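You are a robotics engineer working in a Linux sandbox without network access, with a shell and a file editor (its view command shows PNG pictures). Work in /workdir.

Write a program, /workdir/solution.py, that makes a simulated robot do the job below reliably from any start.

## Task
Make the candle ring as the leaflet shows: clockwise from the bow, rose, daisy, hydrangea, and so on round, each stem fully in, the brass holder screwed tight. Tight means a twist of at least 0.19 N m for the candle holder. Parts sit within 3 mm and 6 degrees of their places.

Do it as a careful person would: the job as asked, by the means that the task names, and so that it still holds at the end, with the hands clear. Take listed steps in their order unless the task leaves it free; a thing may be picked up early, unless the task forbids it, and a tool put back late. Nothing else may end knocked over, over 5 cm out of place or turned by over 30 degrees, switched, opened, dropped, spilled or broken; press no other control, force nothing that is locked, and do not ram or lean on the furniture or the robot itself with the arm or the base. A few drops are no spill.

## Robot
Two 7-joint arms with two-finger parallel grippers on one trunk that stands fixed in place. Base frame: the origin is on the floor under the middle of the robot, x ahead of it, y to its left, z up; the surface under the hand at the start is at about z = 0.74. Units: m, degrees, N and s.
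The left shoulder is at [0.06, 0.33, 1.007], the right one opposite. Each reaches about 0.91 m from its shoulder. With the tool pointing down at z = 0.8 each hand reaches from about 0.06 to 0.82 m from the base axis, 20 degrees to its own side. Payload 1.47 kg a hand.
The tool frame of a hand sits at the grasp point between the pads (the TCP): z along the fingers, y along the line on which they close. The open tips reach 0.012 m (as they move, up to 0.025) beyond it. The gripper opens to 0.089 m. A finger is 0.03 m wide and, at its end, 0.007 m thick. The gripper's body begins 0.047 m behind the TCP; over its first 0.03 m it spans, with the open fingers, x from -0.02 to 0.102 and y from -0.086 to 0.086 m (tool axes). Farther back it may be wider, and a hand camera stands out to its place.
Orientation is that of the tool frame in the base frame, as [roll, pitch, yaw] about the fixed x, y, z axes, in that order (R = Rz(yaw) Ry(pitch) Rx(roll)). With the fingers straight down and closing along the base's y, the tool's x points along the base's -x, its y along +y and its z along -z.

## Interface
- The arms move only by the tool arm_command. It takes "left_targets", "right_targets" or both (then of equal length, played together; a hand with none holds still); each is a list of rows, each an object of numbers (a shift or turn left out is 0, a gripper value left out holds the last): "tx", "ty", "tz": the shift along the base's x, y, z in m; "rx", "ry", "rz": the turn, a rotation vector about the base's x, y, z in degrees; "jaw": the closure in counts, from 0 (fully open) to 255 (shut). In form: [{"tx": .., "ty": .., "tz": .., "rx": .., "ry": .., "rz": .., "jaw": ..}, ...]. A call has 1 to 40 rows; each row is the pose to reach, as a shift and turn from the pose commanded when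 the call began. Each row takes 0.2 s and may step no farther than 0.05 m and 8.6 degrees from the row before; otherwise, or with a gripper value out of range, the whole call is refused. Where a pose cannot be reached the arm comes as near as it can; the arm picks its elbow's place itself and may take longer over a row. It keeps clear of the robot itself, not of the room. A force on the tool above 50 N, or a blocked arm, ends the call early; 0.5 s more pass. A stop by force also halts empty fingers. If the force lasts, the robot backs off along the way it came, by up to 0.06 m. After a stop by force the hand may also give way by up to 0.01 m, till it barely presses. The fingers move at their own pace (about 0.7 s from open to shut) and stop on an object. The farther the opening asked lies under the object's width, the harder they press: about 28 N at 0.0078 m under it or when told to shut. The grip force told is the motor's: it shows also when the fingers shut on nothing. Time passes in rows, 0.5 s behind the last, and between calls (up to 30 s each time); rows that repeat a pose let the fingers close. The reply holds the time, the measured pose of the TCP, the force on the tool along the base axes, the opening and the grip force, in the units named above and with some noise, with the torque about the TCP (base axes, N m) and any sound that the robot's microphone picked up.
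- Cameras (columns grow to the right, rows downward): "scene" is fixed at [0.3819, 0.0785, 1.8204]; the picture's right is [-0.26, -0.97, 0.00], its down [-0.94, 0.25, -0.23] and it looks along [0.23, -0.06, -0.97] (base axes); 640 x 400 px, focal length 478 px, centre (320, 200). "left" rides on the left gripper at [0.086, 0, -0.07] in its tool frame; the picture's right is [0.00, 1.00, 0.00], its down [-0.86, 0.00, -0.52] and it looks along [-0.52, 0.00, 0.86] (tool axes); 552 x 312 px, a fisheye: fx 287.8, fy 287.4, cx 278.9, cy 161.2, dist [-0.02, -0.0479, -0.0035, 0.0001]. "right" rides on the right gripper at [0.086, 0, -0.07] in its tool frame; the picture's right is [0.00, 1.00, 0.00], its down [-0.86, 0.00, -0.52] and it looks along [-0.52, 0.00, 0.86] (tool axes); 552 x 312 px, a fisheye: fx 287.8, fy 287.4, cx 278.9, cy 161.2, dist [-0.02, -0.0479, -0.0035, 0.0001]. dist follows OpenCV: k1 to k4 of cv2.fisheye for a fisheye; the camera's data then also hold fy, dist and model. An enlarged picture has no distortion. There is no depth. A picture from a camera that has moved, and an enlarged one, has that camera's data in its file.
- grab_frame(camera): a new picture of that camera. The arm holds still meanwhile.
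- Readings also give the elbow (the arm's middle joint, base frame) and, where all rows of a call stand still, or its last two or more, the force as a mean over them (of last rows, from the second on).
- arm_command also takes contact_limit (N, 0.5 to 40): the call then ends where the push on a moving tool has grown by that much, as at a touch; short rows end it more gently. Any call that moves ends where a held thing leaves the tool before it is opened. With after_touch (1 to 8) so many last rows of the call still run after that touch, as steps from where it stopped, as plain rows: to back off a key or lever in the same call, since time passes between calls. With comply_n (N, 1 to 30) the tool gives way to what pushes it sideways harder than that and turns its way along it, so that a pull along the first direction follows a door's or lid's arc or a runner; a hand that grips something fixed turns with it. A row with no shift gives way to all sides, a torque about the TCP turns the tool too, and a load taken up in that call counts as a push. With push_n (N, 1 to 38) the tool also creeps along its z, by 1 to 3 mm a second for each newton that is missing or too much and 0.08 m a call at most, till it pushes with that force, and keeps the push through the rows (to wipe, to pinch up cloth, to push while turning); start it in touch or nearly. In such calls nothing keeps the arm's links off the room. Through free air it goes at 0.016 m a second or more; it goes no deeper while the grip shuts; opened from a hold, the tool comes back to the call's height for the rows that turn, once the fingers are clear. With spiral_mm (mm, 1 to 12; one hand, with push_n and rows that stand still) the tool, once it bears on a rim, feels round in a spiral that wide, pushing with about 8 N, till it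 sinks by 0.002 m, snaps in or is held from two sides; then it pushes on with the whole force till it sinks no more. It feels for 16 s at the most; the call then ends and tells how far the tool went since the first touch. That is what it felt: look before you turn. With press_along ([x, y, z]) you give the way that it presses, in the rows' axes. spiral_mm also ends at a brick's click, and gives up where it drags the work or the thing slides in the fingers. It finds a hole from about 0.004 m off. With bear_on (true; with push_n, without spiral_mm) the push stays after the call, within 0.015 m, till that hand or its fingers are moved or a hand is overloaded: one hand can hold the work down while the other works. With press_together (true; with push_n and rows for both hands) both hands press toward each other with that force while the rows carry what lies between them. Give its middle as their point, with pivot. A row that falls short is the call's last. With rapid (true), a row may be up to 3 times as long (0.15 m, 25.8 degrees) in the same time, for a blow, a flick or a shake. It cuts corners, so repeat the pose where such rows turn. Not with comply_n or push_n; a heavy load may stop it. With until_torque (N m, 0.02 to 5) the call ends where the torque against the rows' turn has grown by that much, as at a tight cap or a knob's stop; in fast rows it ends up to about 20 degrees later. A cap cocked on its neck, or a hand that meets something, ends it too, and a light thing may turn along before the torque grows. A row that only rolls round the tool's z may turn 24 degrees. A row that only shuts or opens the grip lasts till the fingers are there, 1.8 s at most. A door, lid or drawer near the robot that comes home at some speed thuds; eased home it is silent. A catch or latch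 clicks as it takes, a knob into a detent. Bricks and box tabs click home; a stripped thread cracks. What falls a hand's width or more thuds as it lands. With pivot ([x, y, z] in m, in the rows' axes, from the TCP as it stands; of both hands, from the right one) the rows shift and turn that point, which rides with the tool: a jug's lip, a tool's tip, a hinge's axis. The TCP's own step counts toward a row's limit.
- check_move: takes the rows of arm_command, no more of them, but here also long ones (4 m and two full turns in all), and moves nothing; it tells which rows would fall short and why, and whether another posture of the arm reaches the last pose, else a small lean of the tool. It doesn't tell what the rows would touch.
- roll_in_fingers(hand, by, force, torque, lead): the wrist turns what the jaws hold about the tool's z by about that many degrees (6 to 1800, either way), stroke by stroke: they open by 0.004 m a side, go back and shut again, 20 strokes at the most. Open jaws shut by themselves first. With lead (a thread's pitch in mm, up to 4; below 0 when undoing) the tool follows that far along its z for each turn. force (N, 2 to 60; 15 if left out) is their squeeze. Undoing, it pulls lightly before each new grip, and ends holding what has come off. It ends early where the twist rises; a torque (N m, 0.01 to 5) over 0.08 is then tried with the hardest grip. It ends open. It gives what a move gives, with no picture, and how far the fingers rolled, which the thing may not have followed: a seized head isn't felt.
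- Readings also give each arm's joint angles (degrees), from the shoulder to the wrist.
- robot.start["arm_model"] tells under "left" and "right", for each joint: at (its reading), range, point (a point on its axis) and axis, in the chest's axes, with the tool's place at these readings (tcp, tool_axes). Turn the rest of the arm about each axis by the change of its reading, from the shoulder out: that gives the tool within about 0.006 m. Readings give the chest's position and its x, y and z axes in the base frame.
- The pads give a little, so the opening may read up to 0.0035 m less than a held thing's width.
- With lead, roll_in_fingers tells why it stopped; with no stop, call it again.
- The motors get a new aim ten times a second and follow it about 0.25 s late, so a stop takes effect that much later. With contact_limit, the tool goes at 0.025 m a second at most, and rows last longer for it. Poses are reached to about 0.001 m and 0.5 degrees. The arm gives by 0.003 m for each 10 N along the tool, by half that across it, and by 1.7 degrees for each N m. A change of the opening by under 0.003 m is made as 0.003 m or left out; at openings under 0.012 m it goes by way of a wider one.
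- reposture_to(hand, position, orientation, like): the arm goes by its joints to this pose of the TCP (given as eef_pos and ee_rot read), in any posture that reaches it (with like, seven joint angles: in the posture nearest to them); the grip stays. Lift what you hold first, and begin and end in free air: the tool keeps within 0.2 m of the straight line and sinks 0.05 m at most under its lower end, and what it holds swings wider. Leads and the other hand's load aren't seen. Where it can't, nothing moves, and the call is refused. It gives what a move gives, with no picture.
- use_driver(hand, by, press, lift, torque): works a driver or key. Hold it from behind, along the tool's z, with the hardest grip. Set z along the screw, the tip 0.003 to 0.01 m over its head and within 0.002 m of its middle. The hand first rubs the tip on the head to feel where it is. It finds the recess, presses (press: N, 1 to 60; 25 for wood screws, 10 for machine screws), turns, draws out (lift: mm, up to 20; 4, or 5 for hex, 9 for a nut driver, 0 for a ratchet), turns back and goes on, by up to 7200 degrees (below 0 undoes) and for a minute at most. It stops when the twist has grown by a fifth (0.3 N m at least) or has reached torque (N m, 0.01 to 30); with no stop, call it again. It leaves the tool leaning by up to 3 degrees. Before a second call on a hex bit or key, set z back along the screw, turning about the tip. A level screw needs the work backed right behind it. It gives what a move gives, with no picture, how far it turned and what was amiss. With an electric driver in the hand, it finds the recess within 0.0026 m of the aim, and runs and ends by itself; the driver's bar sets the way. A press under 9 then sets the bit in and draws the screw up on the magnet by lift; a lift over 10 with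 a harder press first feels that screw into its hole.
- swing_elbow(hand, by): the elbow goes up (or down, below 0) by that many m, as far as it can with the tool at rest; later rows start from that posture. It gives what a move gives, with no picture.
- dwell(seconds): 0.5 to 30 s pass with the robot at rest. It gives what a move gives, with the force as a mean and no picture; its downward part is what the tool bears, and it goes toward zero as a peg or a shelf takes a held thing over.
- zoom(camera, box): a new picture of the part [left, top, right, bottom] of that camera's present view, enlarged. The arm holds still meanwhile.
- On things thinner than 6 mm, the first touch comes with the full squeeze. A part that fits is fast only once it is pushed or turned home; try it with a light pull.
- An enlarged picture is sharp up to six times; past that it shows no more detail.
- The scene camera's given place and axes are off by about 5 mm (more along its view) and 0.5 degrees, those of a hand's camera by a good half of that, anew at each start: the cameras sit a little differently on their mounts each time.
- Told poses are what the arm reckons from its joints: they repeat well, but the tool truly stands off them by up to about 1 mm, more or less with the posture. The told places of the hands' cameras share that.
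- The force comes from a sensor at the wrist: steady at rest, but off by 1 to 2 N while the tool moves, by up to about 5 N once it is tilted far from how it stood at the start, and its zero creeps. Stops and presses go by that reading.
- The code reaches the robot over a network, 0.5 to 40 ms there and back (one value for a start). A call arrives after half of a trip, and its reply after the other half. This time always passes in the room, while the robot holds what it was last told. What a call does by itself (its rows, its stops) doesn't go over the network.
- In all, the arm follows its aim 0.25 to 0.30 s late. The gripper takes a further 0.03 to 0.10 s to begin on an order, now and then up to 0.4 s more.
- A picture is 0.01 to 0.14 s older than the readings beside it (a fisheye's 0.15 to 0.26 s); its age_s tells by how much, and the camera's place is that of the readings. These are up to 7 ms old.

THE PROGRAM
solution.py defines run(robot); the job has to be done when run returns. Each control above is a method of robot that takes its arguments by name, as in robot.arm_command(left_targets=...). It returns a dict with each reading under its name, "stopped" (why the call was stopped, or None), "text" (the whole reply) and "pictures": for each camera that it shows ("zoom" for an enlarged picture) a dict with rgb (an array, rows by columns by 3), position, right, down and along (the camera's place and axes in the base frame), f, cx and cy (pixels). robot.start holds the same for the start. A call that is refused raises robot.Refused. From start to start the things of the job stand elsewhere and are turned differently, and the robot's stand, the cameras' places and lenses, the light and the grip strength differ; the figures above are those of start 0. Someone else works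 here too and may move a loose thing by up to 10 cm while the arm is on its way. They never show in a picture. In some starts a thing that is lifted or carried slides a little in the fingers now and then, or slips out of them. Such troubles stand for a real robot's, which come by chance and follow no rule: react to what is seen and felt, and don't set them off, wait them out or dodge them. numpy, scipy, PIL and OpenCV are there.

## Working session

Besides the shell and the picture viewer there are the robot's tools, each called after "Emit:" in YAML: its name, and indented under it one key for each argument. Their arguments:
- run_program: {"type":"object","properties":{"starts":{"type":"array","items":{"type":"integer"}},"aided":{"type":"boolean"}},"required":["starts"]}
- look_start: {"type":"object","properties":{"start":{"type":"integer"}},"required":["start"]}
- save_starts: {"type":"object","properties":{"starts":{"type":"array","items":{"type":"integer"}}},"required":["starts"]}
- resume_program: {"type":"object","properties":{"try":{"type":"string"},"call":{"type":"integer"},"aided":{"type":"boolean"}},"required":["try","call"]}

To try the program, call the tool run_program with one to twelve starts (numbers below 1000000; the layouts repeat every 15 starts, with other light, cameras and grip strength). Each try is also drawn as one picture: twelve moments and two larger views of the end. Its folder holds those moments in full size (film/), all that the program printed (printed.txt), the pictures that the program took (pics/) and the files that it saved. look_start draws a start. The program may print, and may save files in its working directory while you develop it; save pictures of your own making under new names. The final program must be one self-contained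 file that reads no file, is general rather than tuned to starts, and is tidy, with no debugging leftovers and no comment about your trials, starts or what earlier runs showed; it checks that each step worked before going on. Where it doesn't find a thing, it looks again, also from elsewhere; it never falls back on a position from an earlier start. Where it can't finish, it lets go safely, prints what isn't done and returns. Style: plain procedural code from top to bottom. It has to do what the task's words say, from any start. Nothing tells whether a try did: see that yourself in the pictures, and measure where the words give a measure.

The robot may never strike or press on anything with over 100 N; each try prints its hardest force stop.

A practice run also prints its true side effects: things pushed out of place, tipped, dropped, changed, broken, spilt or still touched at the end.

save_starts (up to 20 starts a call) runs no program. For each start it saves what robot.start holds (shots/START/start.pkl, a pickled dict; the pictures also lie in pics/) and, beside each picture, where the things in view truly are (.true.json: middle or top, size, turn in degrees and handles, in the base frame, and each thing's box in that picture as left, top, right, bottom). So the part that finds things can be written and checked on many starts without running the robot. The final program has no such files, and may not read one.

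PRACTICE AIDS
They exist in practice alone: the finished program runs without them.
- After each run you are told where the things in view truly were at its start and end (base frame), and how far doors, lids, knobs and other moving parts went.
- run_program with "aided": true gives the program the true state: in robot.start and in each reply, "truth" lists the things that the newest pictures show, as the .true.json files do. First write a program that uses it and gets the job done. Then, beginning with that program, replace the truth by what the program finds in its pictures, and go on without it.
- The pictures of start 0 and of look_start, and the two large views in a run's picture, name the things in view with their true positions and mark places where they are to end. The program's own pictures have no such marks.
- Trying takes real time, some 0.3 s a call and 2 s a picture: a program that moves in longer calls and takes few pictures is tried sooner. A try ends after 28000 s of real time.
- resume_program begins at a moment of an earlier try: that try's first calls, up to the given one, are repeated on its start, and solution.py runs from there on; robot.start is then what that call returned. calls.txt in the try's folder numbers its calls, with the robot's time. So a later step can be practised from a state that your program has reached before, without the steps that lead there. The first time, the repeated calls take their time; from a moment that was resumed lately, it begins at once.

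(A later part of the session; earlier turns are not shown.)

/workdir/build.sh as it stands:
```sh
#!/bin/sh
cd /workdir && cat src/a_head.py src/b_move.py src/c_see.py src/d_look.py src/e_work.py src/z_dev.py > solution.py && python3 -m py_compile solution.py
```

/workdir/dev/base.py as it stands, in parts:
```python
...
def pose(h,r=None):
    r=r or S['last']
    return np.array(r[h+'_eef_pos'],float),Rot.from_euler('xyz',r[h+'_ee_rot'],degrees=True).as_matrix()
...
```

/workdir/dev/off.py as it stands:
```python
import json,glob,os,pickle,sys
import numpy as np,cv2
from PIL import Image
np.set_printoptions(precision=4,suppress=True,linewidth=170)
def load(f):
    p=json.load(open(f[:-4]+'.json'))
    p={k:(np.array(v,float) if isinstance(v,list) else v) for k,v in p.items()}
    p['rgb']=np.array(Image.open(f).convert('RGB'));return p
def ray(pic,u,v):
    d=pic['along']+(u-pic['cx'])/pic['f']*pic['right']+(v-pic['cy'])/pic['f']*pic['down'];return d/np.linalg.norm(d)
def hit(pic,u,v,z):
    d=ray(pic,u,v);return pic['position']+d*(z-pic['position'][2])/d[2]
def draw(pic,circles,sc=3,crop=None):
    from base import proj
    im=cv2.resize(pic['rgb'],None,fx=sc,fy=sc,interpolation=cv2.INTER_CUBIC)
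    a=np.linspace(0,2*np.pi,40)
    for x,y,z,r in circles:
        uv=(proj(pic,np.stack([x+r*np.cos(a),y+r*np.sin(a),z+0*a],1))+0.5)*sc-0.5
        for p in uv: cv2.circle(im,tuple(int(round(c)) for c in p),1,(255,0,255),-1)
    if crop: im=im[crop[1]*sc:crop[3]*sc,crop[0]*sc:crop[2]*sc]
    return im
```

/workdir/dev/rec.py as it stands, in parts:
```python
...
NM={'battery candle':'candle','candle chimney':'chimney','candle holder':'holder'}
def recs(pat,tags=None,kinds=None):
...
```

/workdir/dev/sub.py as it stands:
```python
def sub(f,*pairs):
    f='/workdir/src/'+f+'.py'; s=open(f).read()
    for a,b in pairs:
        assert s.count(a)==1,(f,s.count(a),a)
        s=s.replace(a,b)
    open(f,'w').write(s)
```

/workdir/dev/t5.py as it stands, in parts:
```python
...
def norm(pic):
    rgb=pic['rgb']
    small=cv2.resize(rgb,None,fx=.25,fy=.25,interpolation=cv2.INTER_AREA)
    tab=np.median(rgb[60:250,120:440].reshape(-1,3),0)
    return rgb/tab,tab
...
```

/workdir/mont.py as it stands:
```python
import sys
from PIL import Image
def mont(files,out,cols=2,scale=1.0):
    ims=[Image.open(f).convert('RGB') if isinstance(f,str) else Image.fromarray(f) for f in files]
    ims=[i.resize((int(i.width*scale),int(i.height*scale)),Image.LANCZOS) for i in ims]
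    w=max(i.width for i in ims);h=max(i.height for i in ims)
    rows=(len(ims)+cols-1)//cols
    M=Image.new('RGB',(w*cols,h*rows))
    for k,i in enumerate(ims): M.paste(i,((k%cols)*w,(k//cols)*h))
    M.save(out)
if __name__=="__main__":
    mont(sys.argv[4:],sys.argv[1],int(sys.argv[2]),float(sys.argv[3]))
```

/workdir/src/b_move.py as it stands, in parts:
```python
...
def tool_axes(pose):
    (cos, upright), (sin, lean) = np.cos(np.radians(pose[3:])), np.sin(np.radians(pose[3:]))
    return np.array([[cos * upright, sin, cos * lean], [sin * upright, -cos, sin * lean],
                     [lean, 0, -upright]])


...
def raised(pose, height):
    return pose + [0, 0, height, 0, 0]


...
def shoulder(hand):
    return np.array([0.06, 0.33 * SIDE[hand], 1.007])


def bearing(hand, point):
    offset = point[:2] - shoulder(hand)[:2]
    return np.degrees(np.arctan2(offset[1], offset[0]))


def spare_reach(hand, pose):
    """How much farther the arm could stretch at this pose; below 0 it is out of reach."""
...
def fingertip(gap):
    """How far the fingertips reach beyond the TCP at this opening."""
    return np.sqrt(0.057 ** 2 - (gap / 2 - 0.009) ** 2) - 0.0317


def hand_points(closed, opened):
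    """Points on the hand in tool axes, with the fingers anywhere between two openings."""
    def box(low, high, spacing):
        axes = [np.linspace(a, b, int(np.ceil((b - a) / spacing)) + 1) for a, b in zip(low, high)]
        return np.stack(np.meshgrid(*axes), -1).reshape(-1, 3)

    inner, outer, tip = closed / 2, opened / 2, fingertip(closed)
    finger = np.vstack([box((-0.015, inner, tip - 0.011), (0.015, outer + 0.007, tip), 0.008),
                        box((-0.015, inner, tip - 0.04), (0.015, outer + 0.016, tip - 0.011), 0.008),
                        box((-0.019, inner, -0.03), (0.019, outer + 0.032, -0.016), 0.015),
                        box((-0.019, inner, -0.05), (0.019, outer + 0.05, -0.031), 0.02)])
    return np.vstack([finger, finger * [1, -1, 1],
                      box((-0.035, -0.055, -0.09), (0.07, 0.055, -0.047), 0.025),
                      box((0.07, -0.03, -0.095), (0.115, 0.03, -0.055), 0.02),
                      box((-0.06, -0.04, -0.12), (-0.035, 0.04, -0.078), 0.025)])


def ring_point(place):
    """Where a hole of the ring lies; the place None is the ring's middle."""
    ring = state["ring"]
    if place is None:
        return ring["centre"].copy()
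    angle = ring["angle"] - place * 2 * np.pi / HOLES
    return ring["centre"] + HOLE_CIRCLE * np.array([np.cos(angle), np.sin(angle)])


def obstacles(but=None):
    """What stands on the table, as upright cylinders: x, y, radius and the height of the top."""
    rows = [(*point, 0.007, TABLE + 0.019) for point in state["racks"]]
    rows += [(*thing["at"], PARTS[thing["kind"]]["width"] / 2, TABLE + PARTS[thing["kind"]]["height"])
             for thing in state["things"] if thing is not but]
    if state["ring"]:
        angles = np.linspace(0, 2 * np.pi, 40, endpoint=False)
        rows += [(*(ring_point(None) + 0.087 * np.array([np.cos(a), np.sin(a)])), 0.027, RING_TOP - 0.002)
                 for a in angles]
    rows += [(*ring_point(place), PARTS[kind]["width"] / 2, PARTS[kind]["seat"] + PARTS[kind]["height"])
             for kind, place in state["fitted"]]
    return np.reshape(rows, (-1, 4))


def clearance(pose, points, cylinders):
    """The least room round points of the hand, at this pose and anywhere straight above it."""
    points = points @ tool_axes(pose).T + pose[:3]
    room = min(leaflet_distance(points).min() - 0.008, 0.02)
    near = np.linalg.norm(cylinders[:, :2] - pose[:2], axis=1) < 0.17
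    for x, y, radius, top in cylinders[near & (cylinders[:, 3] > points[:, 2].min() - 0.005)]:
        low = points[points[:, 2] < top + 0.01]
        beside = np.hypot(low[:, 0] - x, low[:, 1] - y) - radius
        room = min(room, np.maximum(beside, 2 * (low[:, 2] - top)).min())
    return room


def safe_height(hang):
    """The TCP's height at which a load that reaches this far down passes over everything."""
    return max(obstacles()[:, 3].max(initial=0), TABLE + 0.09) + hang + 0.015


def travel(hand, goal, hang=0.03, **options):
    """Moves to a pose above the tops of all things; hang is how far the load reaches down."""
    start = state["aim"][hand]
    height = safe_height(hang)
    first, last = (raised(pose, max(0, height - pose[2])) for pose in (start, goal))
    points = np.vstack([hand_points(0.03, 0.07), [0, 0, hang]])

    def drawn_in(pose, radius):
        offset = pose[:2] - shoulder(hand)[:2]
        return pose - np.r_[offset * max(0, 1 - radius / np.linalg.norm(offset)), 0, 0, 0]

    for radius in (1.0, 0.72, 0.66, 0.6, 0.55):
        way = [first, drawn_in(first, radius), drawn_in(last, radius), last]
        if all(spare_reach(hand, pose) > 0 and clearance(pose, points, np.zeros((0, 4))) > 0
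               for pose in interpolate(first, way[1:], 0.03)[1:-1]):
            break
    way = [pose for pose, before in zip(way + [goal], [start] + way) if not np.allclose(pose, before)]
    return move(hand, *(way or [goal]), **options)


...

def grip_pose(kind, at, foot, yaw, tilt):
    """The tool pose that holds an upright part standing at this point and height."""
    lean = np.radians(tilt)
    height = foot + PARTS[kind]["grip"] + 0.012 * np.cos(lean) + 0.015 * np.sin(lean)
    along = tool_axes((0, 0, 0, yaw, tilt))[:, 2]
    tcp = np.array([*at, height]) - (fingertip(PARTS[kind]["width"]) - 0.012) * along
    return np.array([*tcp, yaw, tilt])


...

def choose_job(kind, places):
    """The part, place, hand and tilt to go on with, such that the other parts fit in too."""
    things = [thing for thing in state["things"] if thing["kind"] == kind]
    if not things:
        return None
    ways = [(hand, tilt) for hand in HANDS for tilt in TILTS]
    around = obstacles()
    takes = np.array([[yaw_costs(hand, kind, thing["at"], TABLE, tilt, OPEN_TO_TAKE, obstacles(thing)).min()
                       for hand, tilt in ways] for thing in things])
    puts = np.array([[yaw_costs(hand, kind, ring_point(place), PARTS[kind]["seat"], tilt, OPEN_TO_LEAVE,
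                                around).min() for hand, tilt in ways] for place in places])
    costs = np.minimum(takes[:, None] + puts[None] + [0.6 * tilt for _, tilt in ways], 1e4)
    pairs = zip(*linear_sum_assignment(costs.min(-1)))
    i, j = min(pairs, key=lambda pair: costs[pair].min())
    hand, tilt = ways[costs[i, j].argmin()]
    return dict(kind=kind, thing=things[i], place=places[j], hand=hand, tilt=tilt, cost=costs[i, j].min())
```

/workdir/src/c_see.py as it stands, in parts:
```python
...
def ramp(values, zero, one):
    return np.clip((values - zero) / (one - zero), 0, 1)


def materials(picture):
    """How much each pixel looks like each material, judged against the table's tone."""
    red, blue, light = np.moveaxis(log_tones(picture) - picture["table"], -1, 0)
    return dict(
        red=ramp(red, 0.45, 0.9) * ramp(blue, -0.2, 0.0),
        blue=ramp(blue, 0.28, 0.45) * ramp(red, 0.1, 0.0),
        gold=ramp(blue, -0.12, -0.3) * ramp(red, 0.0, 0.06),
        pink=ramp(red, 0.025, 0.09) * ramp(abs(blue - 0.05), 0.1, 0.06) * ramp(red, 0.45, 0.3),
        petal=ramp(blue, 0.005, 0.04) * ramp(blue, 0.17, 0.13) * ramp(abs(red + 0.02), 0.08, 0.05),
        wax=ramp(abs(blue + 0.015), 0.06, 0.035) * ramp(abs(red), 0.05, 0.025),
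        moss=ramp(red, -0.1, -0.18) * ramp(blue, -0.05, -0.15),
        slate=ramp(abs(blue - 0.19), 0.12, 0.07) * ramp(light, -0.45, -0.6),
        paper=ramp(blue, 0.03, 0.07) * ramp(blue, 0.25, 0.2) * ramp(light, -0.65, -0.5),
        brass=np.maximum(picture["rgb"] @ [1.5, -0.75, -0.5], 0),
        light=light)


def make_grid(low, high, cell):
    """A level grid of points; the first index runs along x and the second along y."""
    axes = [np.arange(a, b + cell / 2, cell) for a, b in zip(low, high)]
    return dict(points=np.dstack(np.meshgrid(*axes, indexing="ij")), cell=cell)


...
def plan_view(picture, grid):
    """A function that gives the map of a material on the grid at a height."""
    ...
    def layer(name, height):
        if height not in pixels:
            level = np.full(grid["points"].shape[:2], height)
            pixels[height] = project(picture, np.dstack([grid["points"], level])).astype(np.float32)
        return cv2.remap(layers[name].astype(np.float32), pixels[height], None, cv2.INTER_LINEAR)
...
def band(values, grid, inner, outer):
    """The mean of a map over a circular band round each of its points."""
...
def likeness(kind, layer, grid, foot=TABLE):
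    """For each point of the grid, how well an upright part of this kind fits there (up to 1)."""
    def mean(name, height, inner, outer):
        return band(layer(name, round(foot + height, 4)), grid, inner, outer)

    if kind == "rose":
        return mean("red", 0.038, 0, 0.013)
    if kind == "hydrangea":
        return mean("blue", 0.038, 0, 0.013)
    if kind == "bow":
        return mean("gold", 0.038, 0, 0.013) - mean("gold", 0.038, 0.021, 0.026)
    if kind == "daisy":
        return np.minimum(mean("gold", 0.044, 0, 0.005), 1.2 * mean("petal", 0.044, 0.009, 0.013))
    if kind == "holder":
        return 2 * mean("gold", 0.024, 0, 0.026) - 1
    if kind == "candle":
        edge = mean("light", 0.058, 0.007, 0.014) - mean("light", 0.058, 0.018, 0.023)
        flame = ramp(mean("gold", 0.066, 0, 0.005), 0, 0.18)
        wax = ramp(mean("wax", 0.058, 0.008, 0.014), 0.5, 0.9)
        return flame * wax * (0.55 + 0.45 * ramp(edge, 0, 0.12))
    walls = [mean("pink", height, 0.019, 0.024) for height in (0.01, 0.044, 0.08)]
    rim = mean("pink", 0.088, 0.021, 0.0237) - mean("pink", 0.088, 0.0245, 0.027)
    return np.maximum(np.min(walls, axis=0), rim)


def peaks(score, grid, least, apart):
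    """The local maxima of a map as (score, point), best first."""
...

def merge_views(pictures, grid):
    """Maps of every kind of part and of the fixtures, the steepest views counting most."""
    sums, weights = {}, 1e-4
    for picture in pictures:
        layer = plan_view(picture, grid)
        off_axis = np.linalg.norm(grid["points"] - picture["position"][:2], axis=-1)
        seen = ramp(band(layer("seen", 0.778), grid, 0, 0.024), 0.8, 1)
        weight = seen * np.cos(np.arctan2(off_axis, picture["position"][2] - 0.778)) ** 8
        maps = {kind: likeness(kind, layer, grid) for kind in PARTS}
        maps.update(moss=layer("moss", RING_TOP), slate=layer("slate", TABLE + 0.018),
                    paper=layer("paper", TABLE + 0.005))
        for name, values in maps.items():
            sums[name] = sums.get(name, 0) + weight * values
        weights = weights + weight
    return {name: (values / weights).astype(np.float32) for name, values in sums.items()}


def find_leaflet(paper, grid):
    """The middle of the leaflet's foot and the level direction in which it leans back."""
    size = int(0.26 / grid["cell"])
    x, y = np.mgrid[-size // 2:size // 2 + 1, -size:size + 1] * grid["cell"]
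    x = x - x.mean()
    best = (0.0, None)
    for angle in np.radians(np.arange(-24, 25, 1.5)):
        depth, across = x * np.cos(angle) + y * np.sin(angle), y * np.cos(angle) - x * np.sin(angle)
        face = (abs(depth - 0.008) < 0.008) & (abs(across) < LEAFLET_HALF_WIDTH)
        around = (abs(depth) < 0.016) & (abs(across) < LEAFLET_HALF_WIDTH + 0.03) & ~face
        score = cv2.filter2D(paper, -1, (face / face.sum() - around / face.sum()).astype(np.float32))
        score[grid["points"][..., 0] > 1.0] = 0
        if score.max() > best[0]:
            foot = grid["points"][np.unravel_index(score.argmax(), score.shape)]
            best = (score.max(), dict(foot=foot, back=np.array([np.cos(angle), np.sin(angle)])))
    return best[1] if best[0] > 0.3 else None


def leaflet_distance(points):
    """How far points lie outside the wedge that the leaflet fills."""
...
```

View /workdir/pics/a.png

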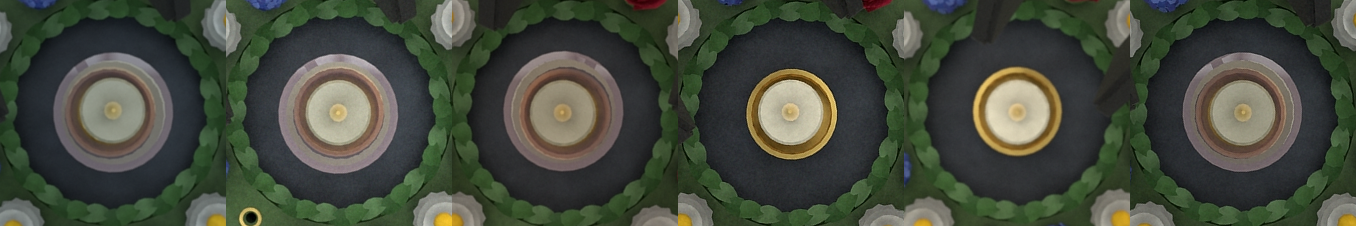

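```bash
cd /workdir && cp -r src src_v1 && cat > src/a_head.py <<'E'
"""Builds the candle ring as the leaflet shows.

The holder is screwed on first; then come the bow, the roses, the daisies, the
hydrangeas, the candle and the chimney. Everything is found with the hand cameras.
A part that has fallen over is stood up again: a pick in a hole of a rack, the others
on the table.

A tool pose is (x, y, z, yaw, tilt): yaw is the bearing of the camera side of the hand,
and tilt leans the fingers toward that side, about the level line on which they close.
"""
from functools import lru_cache

import cv2
import numpy as np
from scipy.optimize import least_squares, linear_sum_assignment, minimize
from scipy.spatial.transform import Rotation

HANDS = ("left", "right")
SIDE = {"left": 1, "right": -1}
TABLE = 0.74
RACK_TOP = 0.758

# The ring and its leaflet. A place is the number of a hole, clockwise, or None for the middle.
HOLES = 13
HOLE_CIRCLE = 0.088
RING_TOP = 0.772
RING_RADIUS = 0.113
LEAFLET_HALF_WIDTH = 0.21
LEAFLET_TOP = 1.02
LEAFLET_LEAN = np.radians(30)
PLACES = dict(holder=(None,), bow=(0,), rose=(1, 4, 7, 10), daisy=(2, 5, 8, 11),
              hydrangea=(3, 6, 9, 12), candle=(None,), chimney=(None,))
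THREAD_TRAVEL = 0.004
TIGHT = 0.26

# The parts: width, height, the fingertips' height over the foot in the grip, the heights at which
# the foot sits in its place and may first touch on the way there, how high it may seem to sit,
# and how well a picture has to match for the part to count as upright.
PICK = dict(width=0.032, height=0.047, grip=0.0235, seat=0.753, rim=RING_TOP, play=0.006, match=0.8)
PARTS = dict(
    holder=dict(width=0.055, height=0.028, grip=0.008, seat=0.756, rim=0.768, play=0.002, match=0.6),
    rose=PICK, hydrangea=PICK, bow=PICK, daisy=PICK,
    chimney=dict(width=0.0475, height=0.088, grip=0.06, seat=0.768, rim=0.844, play=0.006, match=0.45),
    candle=dict(width=0.032, height=0.076, grip=0.032, seat=0.768, rim=0.78, play=0.006, match=0.35))
# What marks a part's middle from above: material, its height over the foot, a radius that holds it.
MARKS = dict(bow=("gold", 0.038, 0.021), rose=("red", 0.038, 0.021), daisy=("gold", 0.045, 0.011),
             hydrangea=("blue", 0.036, 0.021), holder=("gold", 0.026, 0.033), candle=("gold", 0.064, 0.009))
# The round pieces that make up a part, the biggest last: (height, radius) pairs, material, weight.
STALK = [(((0.0004, 0.0029), (0.018, 0.0029)), "moss", 3),
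         (((0.018, 0.0075), (0.024, 0.011), (0.0275, 0.0085)), "moss", 1)]
HEAD = ((0.026, 0.011), (0.033, 0.0145), (0.041, 0.0145), (0.047, 0.008))
SHAPES = dict(
    bow=STALK + [(HEAD, "gold", 0.5)], rose=STALK + [(HEAD, "red", 0.5)],
    daisy=STALK + [(HEAD, "daisy", 0.5)], hydrangea=STALK + [(HEAD, "blue", 0.5)],
    holder=[(((0, 0.015), (0.01, 0.015)), "gold", 1), (((0.01, 0.0275), (0.028, 0.0275)), "gold", 1)],
    candle=[(((0.06, 0.002), (0.065, 0.004), (0.075, 0.001)), "gold", 3),
            (((0, 0.0155), (0.058, 0.0155)), "bright", 1)],
    chimney=[(((0, 0.0237), (0.088, 0.0237)), "glass", 1)])

# The arm and the hand.
ARM_LENGTH = 0.6488
WRIST_OFFSET = 0.076
WRIST_TO_TCP = 0.2467
JAW_SPAN = 0.089
PAD_MIDDLE = 0.012
CAMERA_IN_TOOL = np.array([0.086, 0.0, -0.07])
CAMERA_DOWN = 31.2
PARK_JOINTS = [0, -16, 0, 128, 0, 68, 0]
YAWS = np.arange(-150.0, 151.0, 6.0)
TILTS = (0, 8, 15, 22, 29, 36, 43, 50)
FALLEN_TILTS = (-15, 0, 15, 30, 40, 50, 55, 60)
OPEN_TO_TAKE = 0.014
OPEN_TO_LEAVE = 0.008
NOTHING = np.zeros((0, 4))

state = {}


E
python3 - <<'E'
import sys; sys.path.insert(0,'dev')
from sub import sub
s=open('src/b_move.py').read()
i=s.index('def hand_points'); j=s.index('def ring_point')
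s=s[:i]+'''@lru_cache(maxsize=None)
def hand_points(closed, opened):
    """Points on the hand and wrist in tool axes, with the fingers anywhere between two openings."""
    def box(low, high, spacing):
        axes = [np.linspace(a, b, int(np.ceil((b - a) / spacing)) + 1) for a, b in zip(low, high)]
        return np.stack(np.meshgrid(*axes), -1).reshape(-1, 3)

    inner, outer, tip = closed / 2, opened / 2, fingertip(closed)
    finger = np.vstack([box((-0.015, inner, tip - 0.011), (0.015, outer + 0.007, tip), 0.008),
                        box((-0.015, inner, tip - 0.04), (0.015, outer + 0.016, tip - 0.011), 0.008),
                        box((-0.019, inner, -0.03), (0.019, outer + 0.032, -0.016), 0.015),
                        box((-0.019, inner, -0.05), (0.019, outer + 0.05, -0.031), 0.02)])
    return np.vstack([finger, finger * [1, -1, 1],
                      box((-0.035, -0.055, -0.09), (0.07, 0.055, -0.047), 0.025),
                      box((0.07, -0.03, -0.095), (0.115, 0.03, -0.055), 0.02),
                      box((-0.06, -0.04, -0.12), (-0.035, 0.04, -0.078), 0.025),
                      box((-0.05, -0.04, -0.2), (-0.05, 0.04, -0.12), 0.025),
                      box((-0.12, -0.05, -0.29), (-0.12, 0.05, -0.21), 0.025)])


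'''+s[j:]
i=s.index('def clearance'); j=s.index('def safe_height')
s=s[:i]+'''def clearance(pose, points, cylinders):
    """The least room round points of the hand, at this pose and anywhere straight above it."""
    behind_fingers = points[:, 2] < -0.03
    points = points @ tool_axes(pose).T + pose[:3]
    room = min(leaflet_distance(points).min() - 0.008, points[behind_fingers, 2].min() - TABLE - 0.005, 0.02)
    for top in np.unique(cylinders[:, 3]):
        low = points[points[:, 2] < top + 0.01]
        if len(low):
            x, y, radius, _ = cylinders[cylinders[:, 3] == top].T
            near = np.hypot(x - pose[0], y - pose[1]) < np.ptp(low[:, :2], axis=0).max() + 0.3 * abs(pose[4]) / 60 + 0.1
            beside = np.hypot(low[:, :1] - x[near], low[:, 1:2] - y[near]) - radius[near]
            room = min(room, np.maximum(beside, 2 * (low[:, 2:] - top)).min(initial=room))
    return room


'''+s[j:]
s=s.replace("            near = np.hypot(x - pose[0], y - pose[1]) < np.ptp(low[:, :2], axis=0).max() + 0.3 * abs(pose[4]) / 60 + 0.1\n",
"            near = np.hypot(x - pose[0], y - pose[1]) < np.hypot(*(low[:, :2] - pose[:2]).T).max() + 0.05\n")
i=s.index('def grip_pose'); j=s.index('def choose_job')
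s=s[:i]+'''def hold_pose(hold, point, yaw, tilt):
    """The tool pose that brings hold, a point in tool axes, to a point of the room."""
    return np.array([*(point - tool_axes((0, 0, 0, yaw, tilt)) @ hold), yaw, tilt])


def pinch_pose(kind, at, low, yaw, tilt):
    """The tool pose with the pads round a part at this point and their lowest edge at this height."""
    lean = np.radians(tilt)
    height = low + PAD_MIDDLE * np.cos(lean) + 0.015 * abs(np.sin(lean))
    return hold_pose([0, 0, fingertip(PARTS[kind]["width"]) - PAD_MIDDLE], [*at, height], yaw, tilt)


def grip_pose(kind, at, foot, yaw, tilt):
    """The tool pose that holds an upright part standing at this point and height."""
    return pinch_pose(kind, at, foot + PARTS[kind]["grip"], yaw, tilt)


def pose_cost(hand, kind, pose, slack, cylinders):
    """What a pose with the jaws round a part costs: little with room to spare, infinite if it can't be."""
    width = PARTS[kind]["width"]
    lifted = raised(pose, TABLE + 0.135 + PARTS[kind]["grip"] - pose[2])
    reach = min(spare_reach(hand, pose), spare_reach(hand, lifted) + 0.003)
    room = clearance(pose, hand_points(width, width + slack), cylinders) if reach > 0.006 else 0
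    if room <= 0.002:
        return np.inf
    failures = sum(other == hand and all(abs(pose - failed) < [0.02, 0.02, 0.05, 25, 20])
                   for other, failed in state["failed"])
    return (4000 * max(0, 0.009 - room) + 700 * max(0, 0.025 - reach) + 60 * failures
            + 0.05 * abs(pose[3] - bearing(hand, pose)) + 30 * max(0, -SIDE[hand] * pose[1]))


def yaw_costs(hand, kind, at, foot, tilt, slack, cylinders):
    """What each of YAWS costs for holding an upright part at this tilt."""
    return np.array([pose_cost(hand, kind, grip_pose(kind, at, foot, yaw, tilt), slack, cylinders) for yaw in YAWS])


def best_grip(job, at, foot, slack, but=None):
    """The grip pose with the most room at the job's tilt, or None."""
    costs = yaw_costs(job["hand"], job["kind"], at, foot, job["tilt"], slack, obstacles(but))
    return grip_pose(job["kind"], at, foot, YAWS[costs.argmin()], job["tilt"]) if costs.min() < np.inf else None


'''+s[j:]
s=s.replace('np.zeros((0, 4))','NOTHING')
open('src/b_move.py','w').write(s)
sub('b_move',
('''def choose_job(kind, places):
    """The part, place, hand and tilt to go on with, such that the other parts fit in too."""
    things = [thing for thing in state["things"] if thing["kind"] == kind]
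''','''def choose_job(kind):
    """The part, place, hand and tilt to go on with, such that the other parts fit in too; or None."""
    things, places = loose(kind), open_places(kind)
'''),
('''    return dict(kind=kind, thing=things[i], place=places[j], hand=hand, tilt=tilt, cost=costs[i, j].min())
''','''    return dict(kind=kind, thing=things[i], place=places[j], hand=hand, tilt=tilt) if costs[i, j].min() < 1e4 else None
'''),
('''def obstacles(but=None):''','''def open_places(kind):
    return [place for place in PLACES[kind] if (kind, place) not in state["fitted"]]


def loose(kind):
    return [thing for thing in state["things"] if thing["kind"] == kind]


def forget(thing):
    state["things"] = [other for other in state["things"] if other is not thing]


def obstacles(but=None):'''),
('(*point, 0.007, TABLE + 0.019)','(*point, 0.007, RACK_TOP + 0.001)'),
('''    """Where a hole of the ring lies; the place None is the ring's middle."""''','''    """Where a place of the ring lies."""'''),
)
sub('c_see',
('''    return dict(
        red=ramp''','''    layers = dict(
        red=ramp'''),
('''        petal=ramp(blue''','''        glass=ramp(red, 0.03, 0.08) * ramp(red, 0.45, 0.3) * ramp(abs(blue - 0.13), 0.18, 0.14),
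        petal=ramp(blue'''),
('''        light=light)
''','''        light=light)
    layers["daisy"] = np.maximum(layers["petal"], layers["gold"]) * ramp(light, -1.2, -0.9)
    span = int(0.2 * picture["f"])
    layers["bright"] = layers["wax"] * ramp(light - cv2.blur(light, (span, span)), -0.02, 0.06)
    return layers
'''),
('''    rim = mean("pink", 0.088, 0.021, 0.0237) - mean("pink", 0.088, 0.0245, 0.027)
    return np.maximum(np.min(walls, axis=0), rim)
''','''    rim = mean("glass", 0.088, 0.021, 0.0237) - mean("glass", 0.088, 0.0245, 0.027)
    return np.maximum(np.min(walls, axis=0), rim)


def stray_likeness(kind, layer, grid):
    """For each point of the grid, how much a part of this kind may lie there, whichever way round."""
    def mean(name, radius):
        return np.max([band(layer(name, height), grid, 0, radius) for height in (RACK_TOP, 0.78)], axis=0)

    colour = mean(SHAPES[kind][-1][1], PARTS[kind]["width"] / 2)
    if kind == "candle":
        return colour * ramp(mean("gold", 0.046) - mean("gold", 0.028) * 0.37, 0, 0.004)
    return colour * ramp(mean("moss", 0.03), 0, 0.05) if PARTS[kind] is PICK else colour


def rack_hole_likeness(layer, grid):
    """How well an empty hole of a rack fits at each point of the grid."""
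    light, slate = layer("light", RACK_TOP), layer("slate", RACK_TOP)
    darker = band(light, grid, 0.005, 0.009) - band(light, grid, 0, 0.003)
    return ramp(darker, 0, 3) * ramp(band(slate, grid, 0.006, 0.012), 0.5, 0.9)
'''),
('''        maps.update(moss=layer("moss", RING_TOP), slate=layer("slate", TABLE + 0.018),
                    paper=layer("paper", TABLE + 0.005))''','''        maps.update({"stray " + kind: stray_likeness(kind, layer, grid) for kind in PARTS})
        maps.update(moss=layer("moss", RING_TOP), slate=layer("slate", RACK_TOP),
                    paper=layer("paper", TABLE + 0.005), holes=rack_hole_likeness(layer, grid))'''),
)
E
cat > dev/t23.py <<'E'
import sys,time; sys.path.insert(0,'dev')
from rec import *
for s in (44,45,46,48):
    R=list(recs('017_start%d'%s,('survey',))); pics=[r['pic'] for r in R]; state.update(R[0]['state'])
    T=next(recs('017_start%d'%s,('fallen',)))['truth']
    grid=make_grid((0.26,-0.64),(1.06,0.64),0.002); t0=time.time(); M=merge_views(pics,grid); print(s,'%.1fs'%(time.time()-t0))
    P=grid['points']; free=(np.min([np.linalg.norm(P-shoulder(h)[:2],axis=-1) for h in HANDS],0)<.91)&(leaflet_distance(np.dstack([P,np.full(P.shape[:2],TABLE)]))>.005)
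    for k in PARTS:
        o=[]
        for sc,p in peaks(M['stray '+k]*free,grid,0.04,0.05)[:7]:
            t=min(T,key=lambda t:np.linalg.norm(p-t['centre'][:2])); d=np.linalg.norm(p-t['centre'][:2]); n=NM.get(t['name'],t['name'].split()[0])
            o.append('%.2f:%s'%(sc,(n[:2]+str(t['tilt'])).upper() if d<.03 and n==k else n[:2]+str(t['tilt']) if d<.04 else 'ring' if np.linalg.norm(p-ring_point(None))<.13 else '(%.2f,%.2f)'%tuple(p)))
        print('  ',k[:4],[t['tilt'] for t in T if NM.get(t['name'],t['name'].split()[0])==k and t['tilt']>5],' '.join(o))
E
python3 dev/t23.py
```

```text
44 8.2s
   hold [] 0.99:(0.44,-0.12) 0.38:(0.95,-0.54) 0.36:bo0 0.36:(0.94,0.57) 0.19:(0.41,-0.17) 0.10:(0.44,-0.07) 0.09:(0.47,-0.17)
   rose [90, 180] 0.62:RO90 0.21:RO180
   hydr [90, 159] 0.61:HY90 0.38:HY159 0.06:HY0
   bow [] 0.12:da64 0.08:BO0 0.07:ring 0.06:ring 0.05:ring 0.05:ring 0.04:ring
   dais [180, 64] 0.75:(0.84,0.11) 0.72:hy159 0.66:(0.85,0.19) 0.55:DA64 0.50:(0.68,-0.13) 0.37:DA180 0.29:(0.68,0.17)
   chim [90] 1.00:CH90 0.72:(0.54,-0.28) 0.37:(0.64,-0.28) 0.20:(0.27,-0.64) 0.19:(0.37,-0.64) 0.13:(0.57,-0.24) 0.13:(0.58,-0.64)
   cand [90] 1.00:(0.57,-0.09) 1.00:(0.61,-0.19) 1.00:(0.61,0.40) 1.00:(0.62,-0.12) 1.00:(0.92,-0.59) 1.00:(0.54,0.37) 1.00:(0.92,0.62)
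45 8.8s
   hold [] 0.99:(0.48,-0.05) 0.39:(0.95,-0.54) 0.35:(0.94,0.57) 0.16:bo180 0.16:(0.77,-0.64) 0.15:(0.48,-0.09) 0.14:(0.48,0.00)
   rose [180, 180] 0.22:RO180 0.16:RO180 0.05:(0.78,0.07)
   hydr [68, 90] 0.45:HY90 0.32:HY68
   bow [180] 0.33:BO180 0.09:ring 0.08:ring 0.07:ring 0.06:ring 0.06:(0.85,-0.64) 0.05:ro180
   dais [90, 90] 0.73:(0.68,0.18) 0.73:(0.86,0.02) 0.66:(0.86,0.11) 0.57:DA90 0.39:DA90 0.36:(0.67,-0.10) 0.31:bo180
   chim [90] 1.00:CH90 0.85:ch90 0.19:(0.26,-0.64) 0.19:(0.69,-0.28) 0.15:(0.74,-0.31) 0.15:(0.73,-0.37) 0.14:ro0
   cand [] 1.00:(0.50,0.03) 1.00:(0.54,-0.07) 1.00:da0 1.00:(0.75,0.13) 1.00:(0.76,-0.24) 1.00:(0.93,-0.59) 0.99:(0.93,0.53)
46 9.3s
   hold [] 0.98:(0.55,0.09) 0.26:bo64 0.17:(0.56,0.04) 0.12:(0.54,0.13) 0.10:(0.51,0.05) 0.08:(0.59,0.12) 0.07:(0.50,0.10)
   rose [113, 180] 0.55:RO113 0.19:RO180
   hydr [180, 180] 0.27:HY180 0.19:HY180 0.07:HY0
   bow [64] 0.81:(0.57,0.08) 0.62:BO64 0.08:ring 0.08:ring 0.07:ring 0.06:ring 0.05:da90
   dais [180, 90] 0.77:(0.57,0.08) 0.72:(0.90,0.17) 0.68:(0.90,0.09) 0.57:bo64 0.55:DA90 0.54:(0.71,-0.08) 0.36:DA180
   chim [90] 1.00:CH90 0.69:(0.65,-0.10) 0.50:(0.56,-0.13) 0.25:(0.28,-0.64) 0.21:(0.64,-0.15) 0.21:(0.39,-0.62) 0.17:(0.57,-0.08)
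   cand [] 1.00:(0.57,0.14) 1.00:(0.65,0.35) 1.00:(0.66,0.41) 1.00:(0.55,0.02) 1.00:(0.60,0.34) 0.99:(0.96,-0.48) 0.99:(0.58,0.42)
48 8.4s
   hold [] 0.99:(0.64,-0.19) 0.25:bo90 0.15:(0.61,-0.15) 0.15:(0.67,-0.22) 0.14:(0.59,-0.20) 0.14:(0.88,0.64) 0.12:ring
   rose [180, 90] 0.61:RO90 0.12:RO180 0.10:ro180
   hydr [90, 90] 0.49:HY90 0.45:HY90
   bow [90] 0.65:BO90 0.25:(0.65,-0.16) 0.08:ring 0.08:ring 0.07:ro180 0.07:ring 0.06:ring
   dais [90, 180] 0.84:DA180 0.78:(0.87,0.02) 0.70:(0.87,0.10) 0.58:bo90 0.54:DA90 0.43:(0.72,0.12) 0.21:(0.65,-0.16)
   chim [90] 1.00:CH90 0.51:(0.42,-0.20) 0.46:(0.86,0.64) 0.37:(0.52,-0.17) 0.37:(0.65,0.64) 0.37:(0.81,0.64) 0.34:(0.75,0.64)
   cand [90] 1.00:(0.83,0.30) 1.00:(0.83,0.24) 0.99:(0.61,-0.13) 0.99:(0.58,-0.21) 0.99:(0.65,-0.25) 0.99:(0.65,0.28) 0.98:(0.53,-0.04)
```

```bash
cd /workdir && python3 - <<'E'
import sys; sys.path.insert(0,'dev')
from sub import sub
s=open('src/c_see.py').read()
i=s.index('def stray_likeness'); j=s.index('def rack_hole_likeness')
s=s[:i]+'''def stray_likeness(kind, layer, grid):
    """For each point of the grid, how much a part of this kind may lie there, whichever way round."""
    radius, scores = PARTS[kind]["width"] / 2, []
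    for height in (RACK_TOP, 0.78):
        colour = layer(SHAPES[kind][-1][1], height)
        score = band(colour, grid, 0, radius) - band(colour, grid, radius + 0.008, radius + 0.02)
        if PARTS[kind] is PICK:
            score *= ramp(band(layer("moss", height), grid, 0, 0.03), 0, 0.05)
        if kind == "candle":
            score *= ramp(band(layer("light", height), grid, 0, 0.01)
                          - band(layer("light", height), grid, 0.018, 0.028), 0, 0.25)
        scores.append(score)
    return np.max(scores, axis=0)


'''+s[j:]
i=s.index('def merge_views'); j=s.index('def find_leaflet')
s=s[:i]+'''def merge_views(pictures, grid, makers):
    """The maps that the makers draw from each picture, merged; the steepest views count most."""
    sums, weights = dict.fromkeys(makers, 0), 1e-4
    for picture in pictures:
        layer = plan_view(picture, grid)
        off_axis = np.linalg.norm(grid["points"] - picture["position"][:2], axis=-1)
        seen = ramp(band(layer("seen", 0.778), grid, 0, 0.024), 0.8, 1)
        weight = seen * np.cos(np.arctan2(off_axis, picture["position"][2] - 0.778)) ** 8
        for name, maker in makers.items():
            sums[name] = sums[name] + weight * maker(layer, grid)
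        weights = weights + weight
    return {name: (values / weights).astype(np.float32) for name, values in sums.items()}


'''+s[j:]
open('src/c_see.py','w').write(s)
sub('c_see',('''ramp(light, -1.2, -0.9)
    span = int(0.2 * picture["f"])
    layers["bright"] = layers["wax"] * ramp(light - cv2.blur(light, (span, span)), -0.02, 0.06)
''','''ramp(light, -0.9, -0.6)
    span = (int(0.35 * picture["f"]),) * 2
    usual = cv2.blur(light * layers["wax"], span) / (cv2.blur(layers["wax"], span) + 1e-3)
    layers["bright"] = layers["wax"] * ramp(light - usual, 0, 0.12)
'''))
sub('a_head',('import lru_cache','import lru_cache, partial'))
E
sed -i 's/M=merge_views(pics,grid)/M=merge_views(pics,grid,{"stray "+k:partial(stray_likeness,k) for k in PARTS})/; s/for k in PARTS:/for k in ("bow","daisy","rose","candle"):/; s/\[:7\]/[:5]/' dev/t23.py; python3 dev/t23.py
```

```text
44 5.6s
   bow [] 0.12:da64 0.07:ring 0.05:BO0 0.05:ring 0.05:ring
   dais [180, 64] 0.52:DA64 0.37:(0.84,0.11) 0.34:(0.85,0.19) 0.31:DA180 0.08:hy159
   rose [90, 180] 0.61:RO90 0.21:RO180
   cand [90] 0.68:CA90 0.33:(0.92,-0.62) 0.32:hy159 0.31:(0.47,-0.62) 0.30:ro180
45 5.2s
   bow [180] 0.33:BO180 0.08:ring 0.08:ring 0.06:ring 0.06:ring
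   dais [90, 90] 0.54:DA90 0.39:DA90 0.37:(0.86,0.02) 0.32:(0.86,0.11) 0.26:bo180
   rose [180, 180] 0.21:RO180 0.15:RO180
   cand [] 0.32:(0.47,-0.62) 0.32:(0.36,-0.62) 0.31:(0.91,-0.62) 0.30:CA0 0.29:(0.87,-0.62)
46 5.0s
   bow [64] 0.62:BO64 0.39:(0.57,0.08) 0.08:ring 0.07:ring 0.06:ring
   dais [180, 90] 0.54:DA90 0.46:bo64 0.38:(0.90,0.17) 0.37:(0.90,0.10) 0.35:DA180
   rose [113, 180] 0.55:RO113 0.18:RO180
   cand [] 0.37:(0.30,-0.58) 0.37:CA0 0.36:(0.40,-0.57) 0.32:(0.73,-0.57) 0.30:(0.89,-0.58)
48 5.0s
   bow [90] 0.65:BO90 0.07:ro180 0.07:ring 0.07:ring 0.07:ring
   dais [90, 180] 0.48:DA90 0.43:bo90 0.41:(0.87,0.02) 0.36:(0.87,0.10) 0.32:DA180
   rose [180, 90] 0.61:RO90 0.12:RO180 0.10:ro180
   cand [90] 0.64:CA90 0.36:(0.70,-0.17) 0.35:(0.92,0.61) 0.33:(0.74,0.39) 0.29:(0.29,0.61)
```

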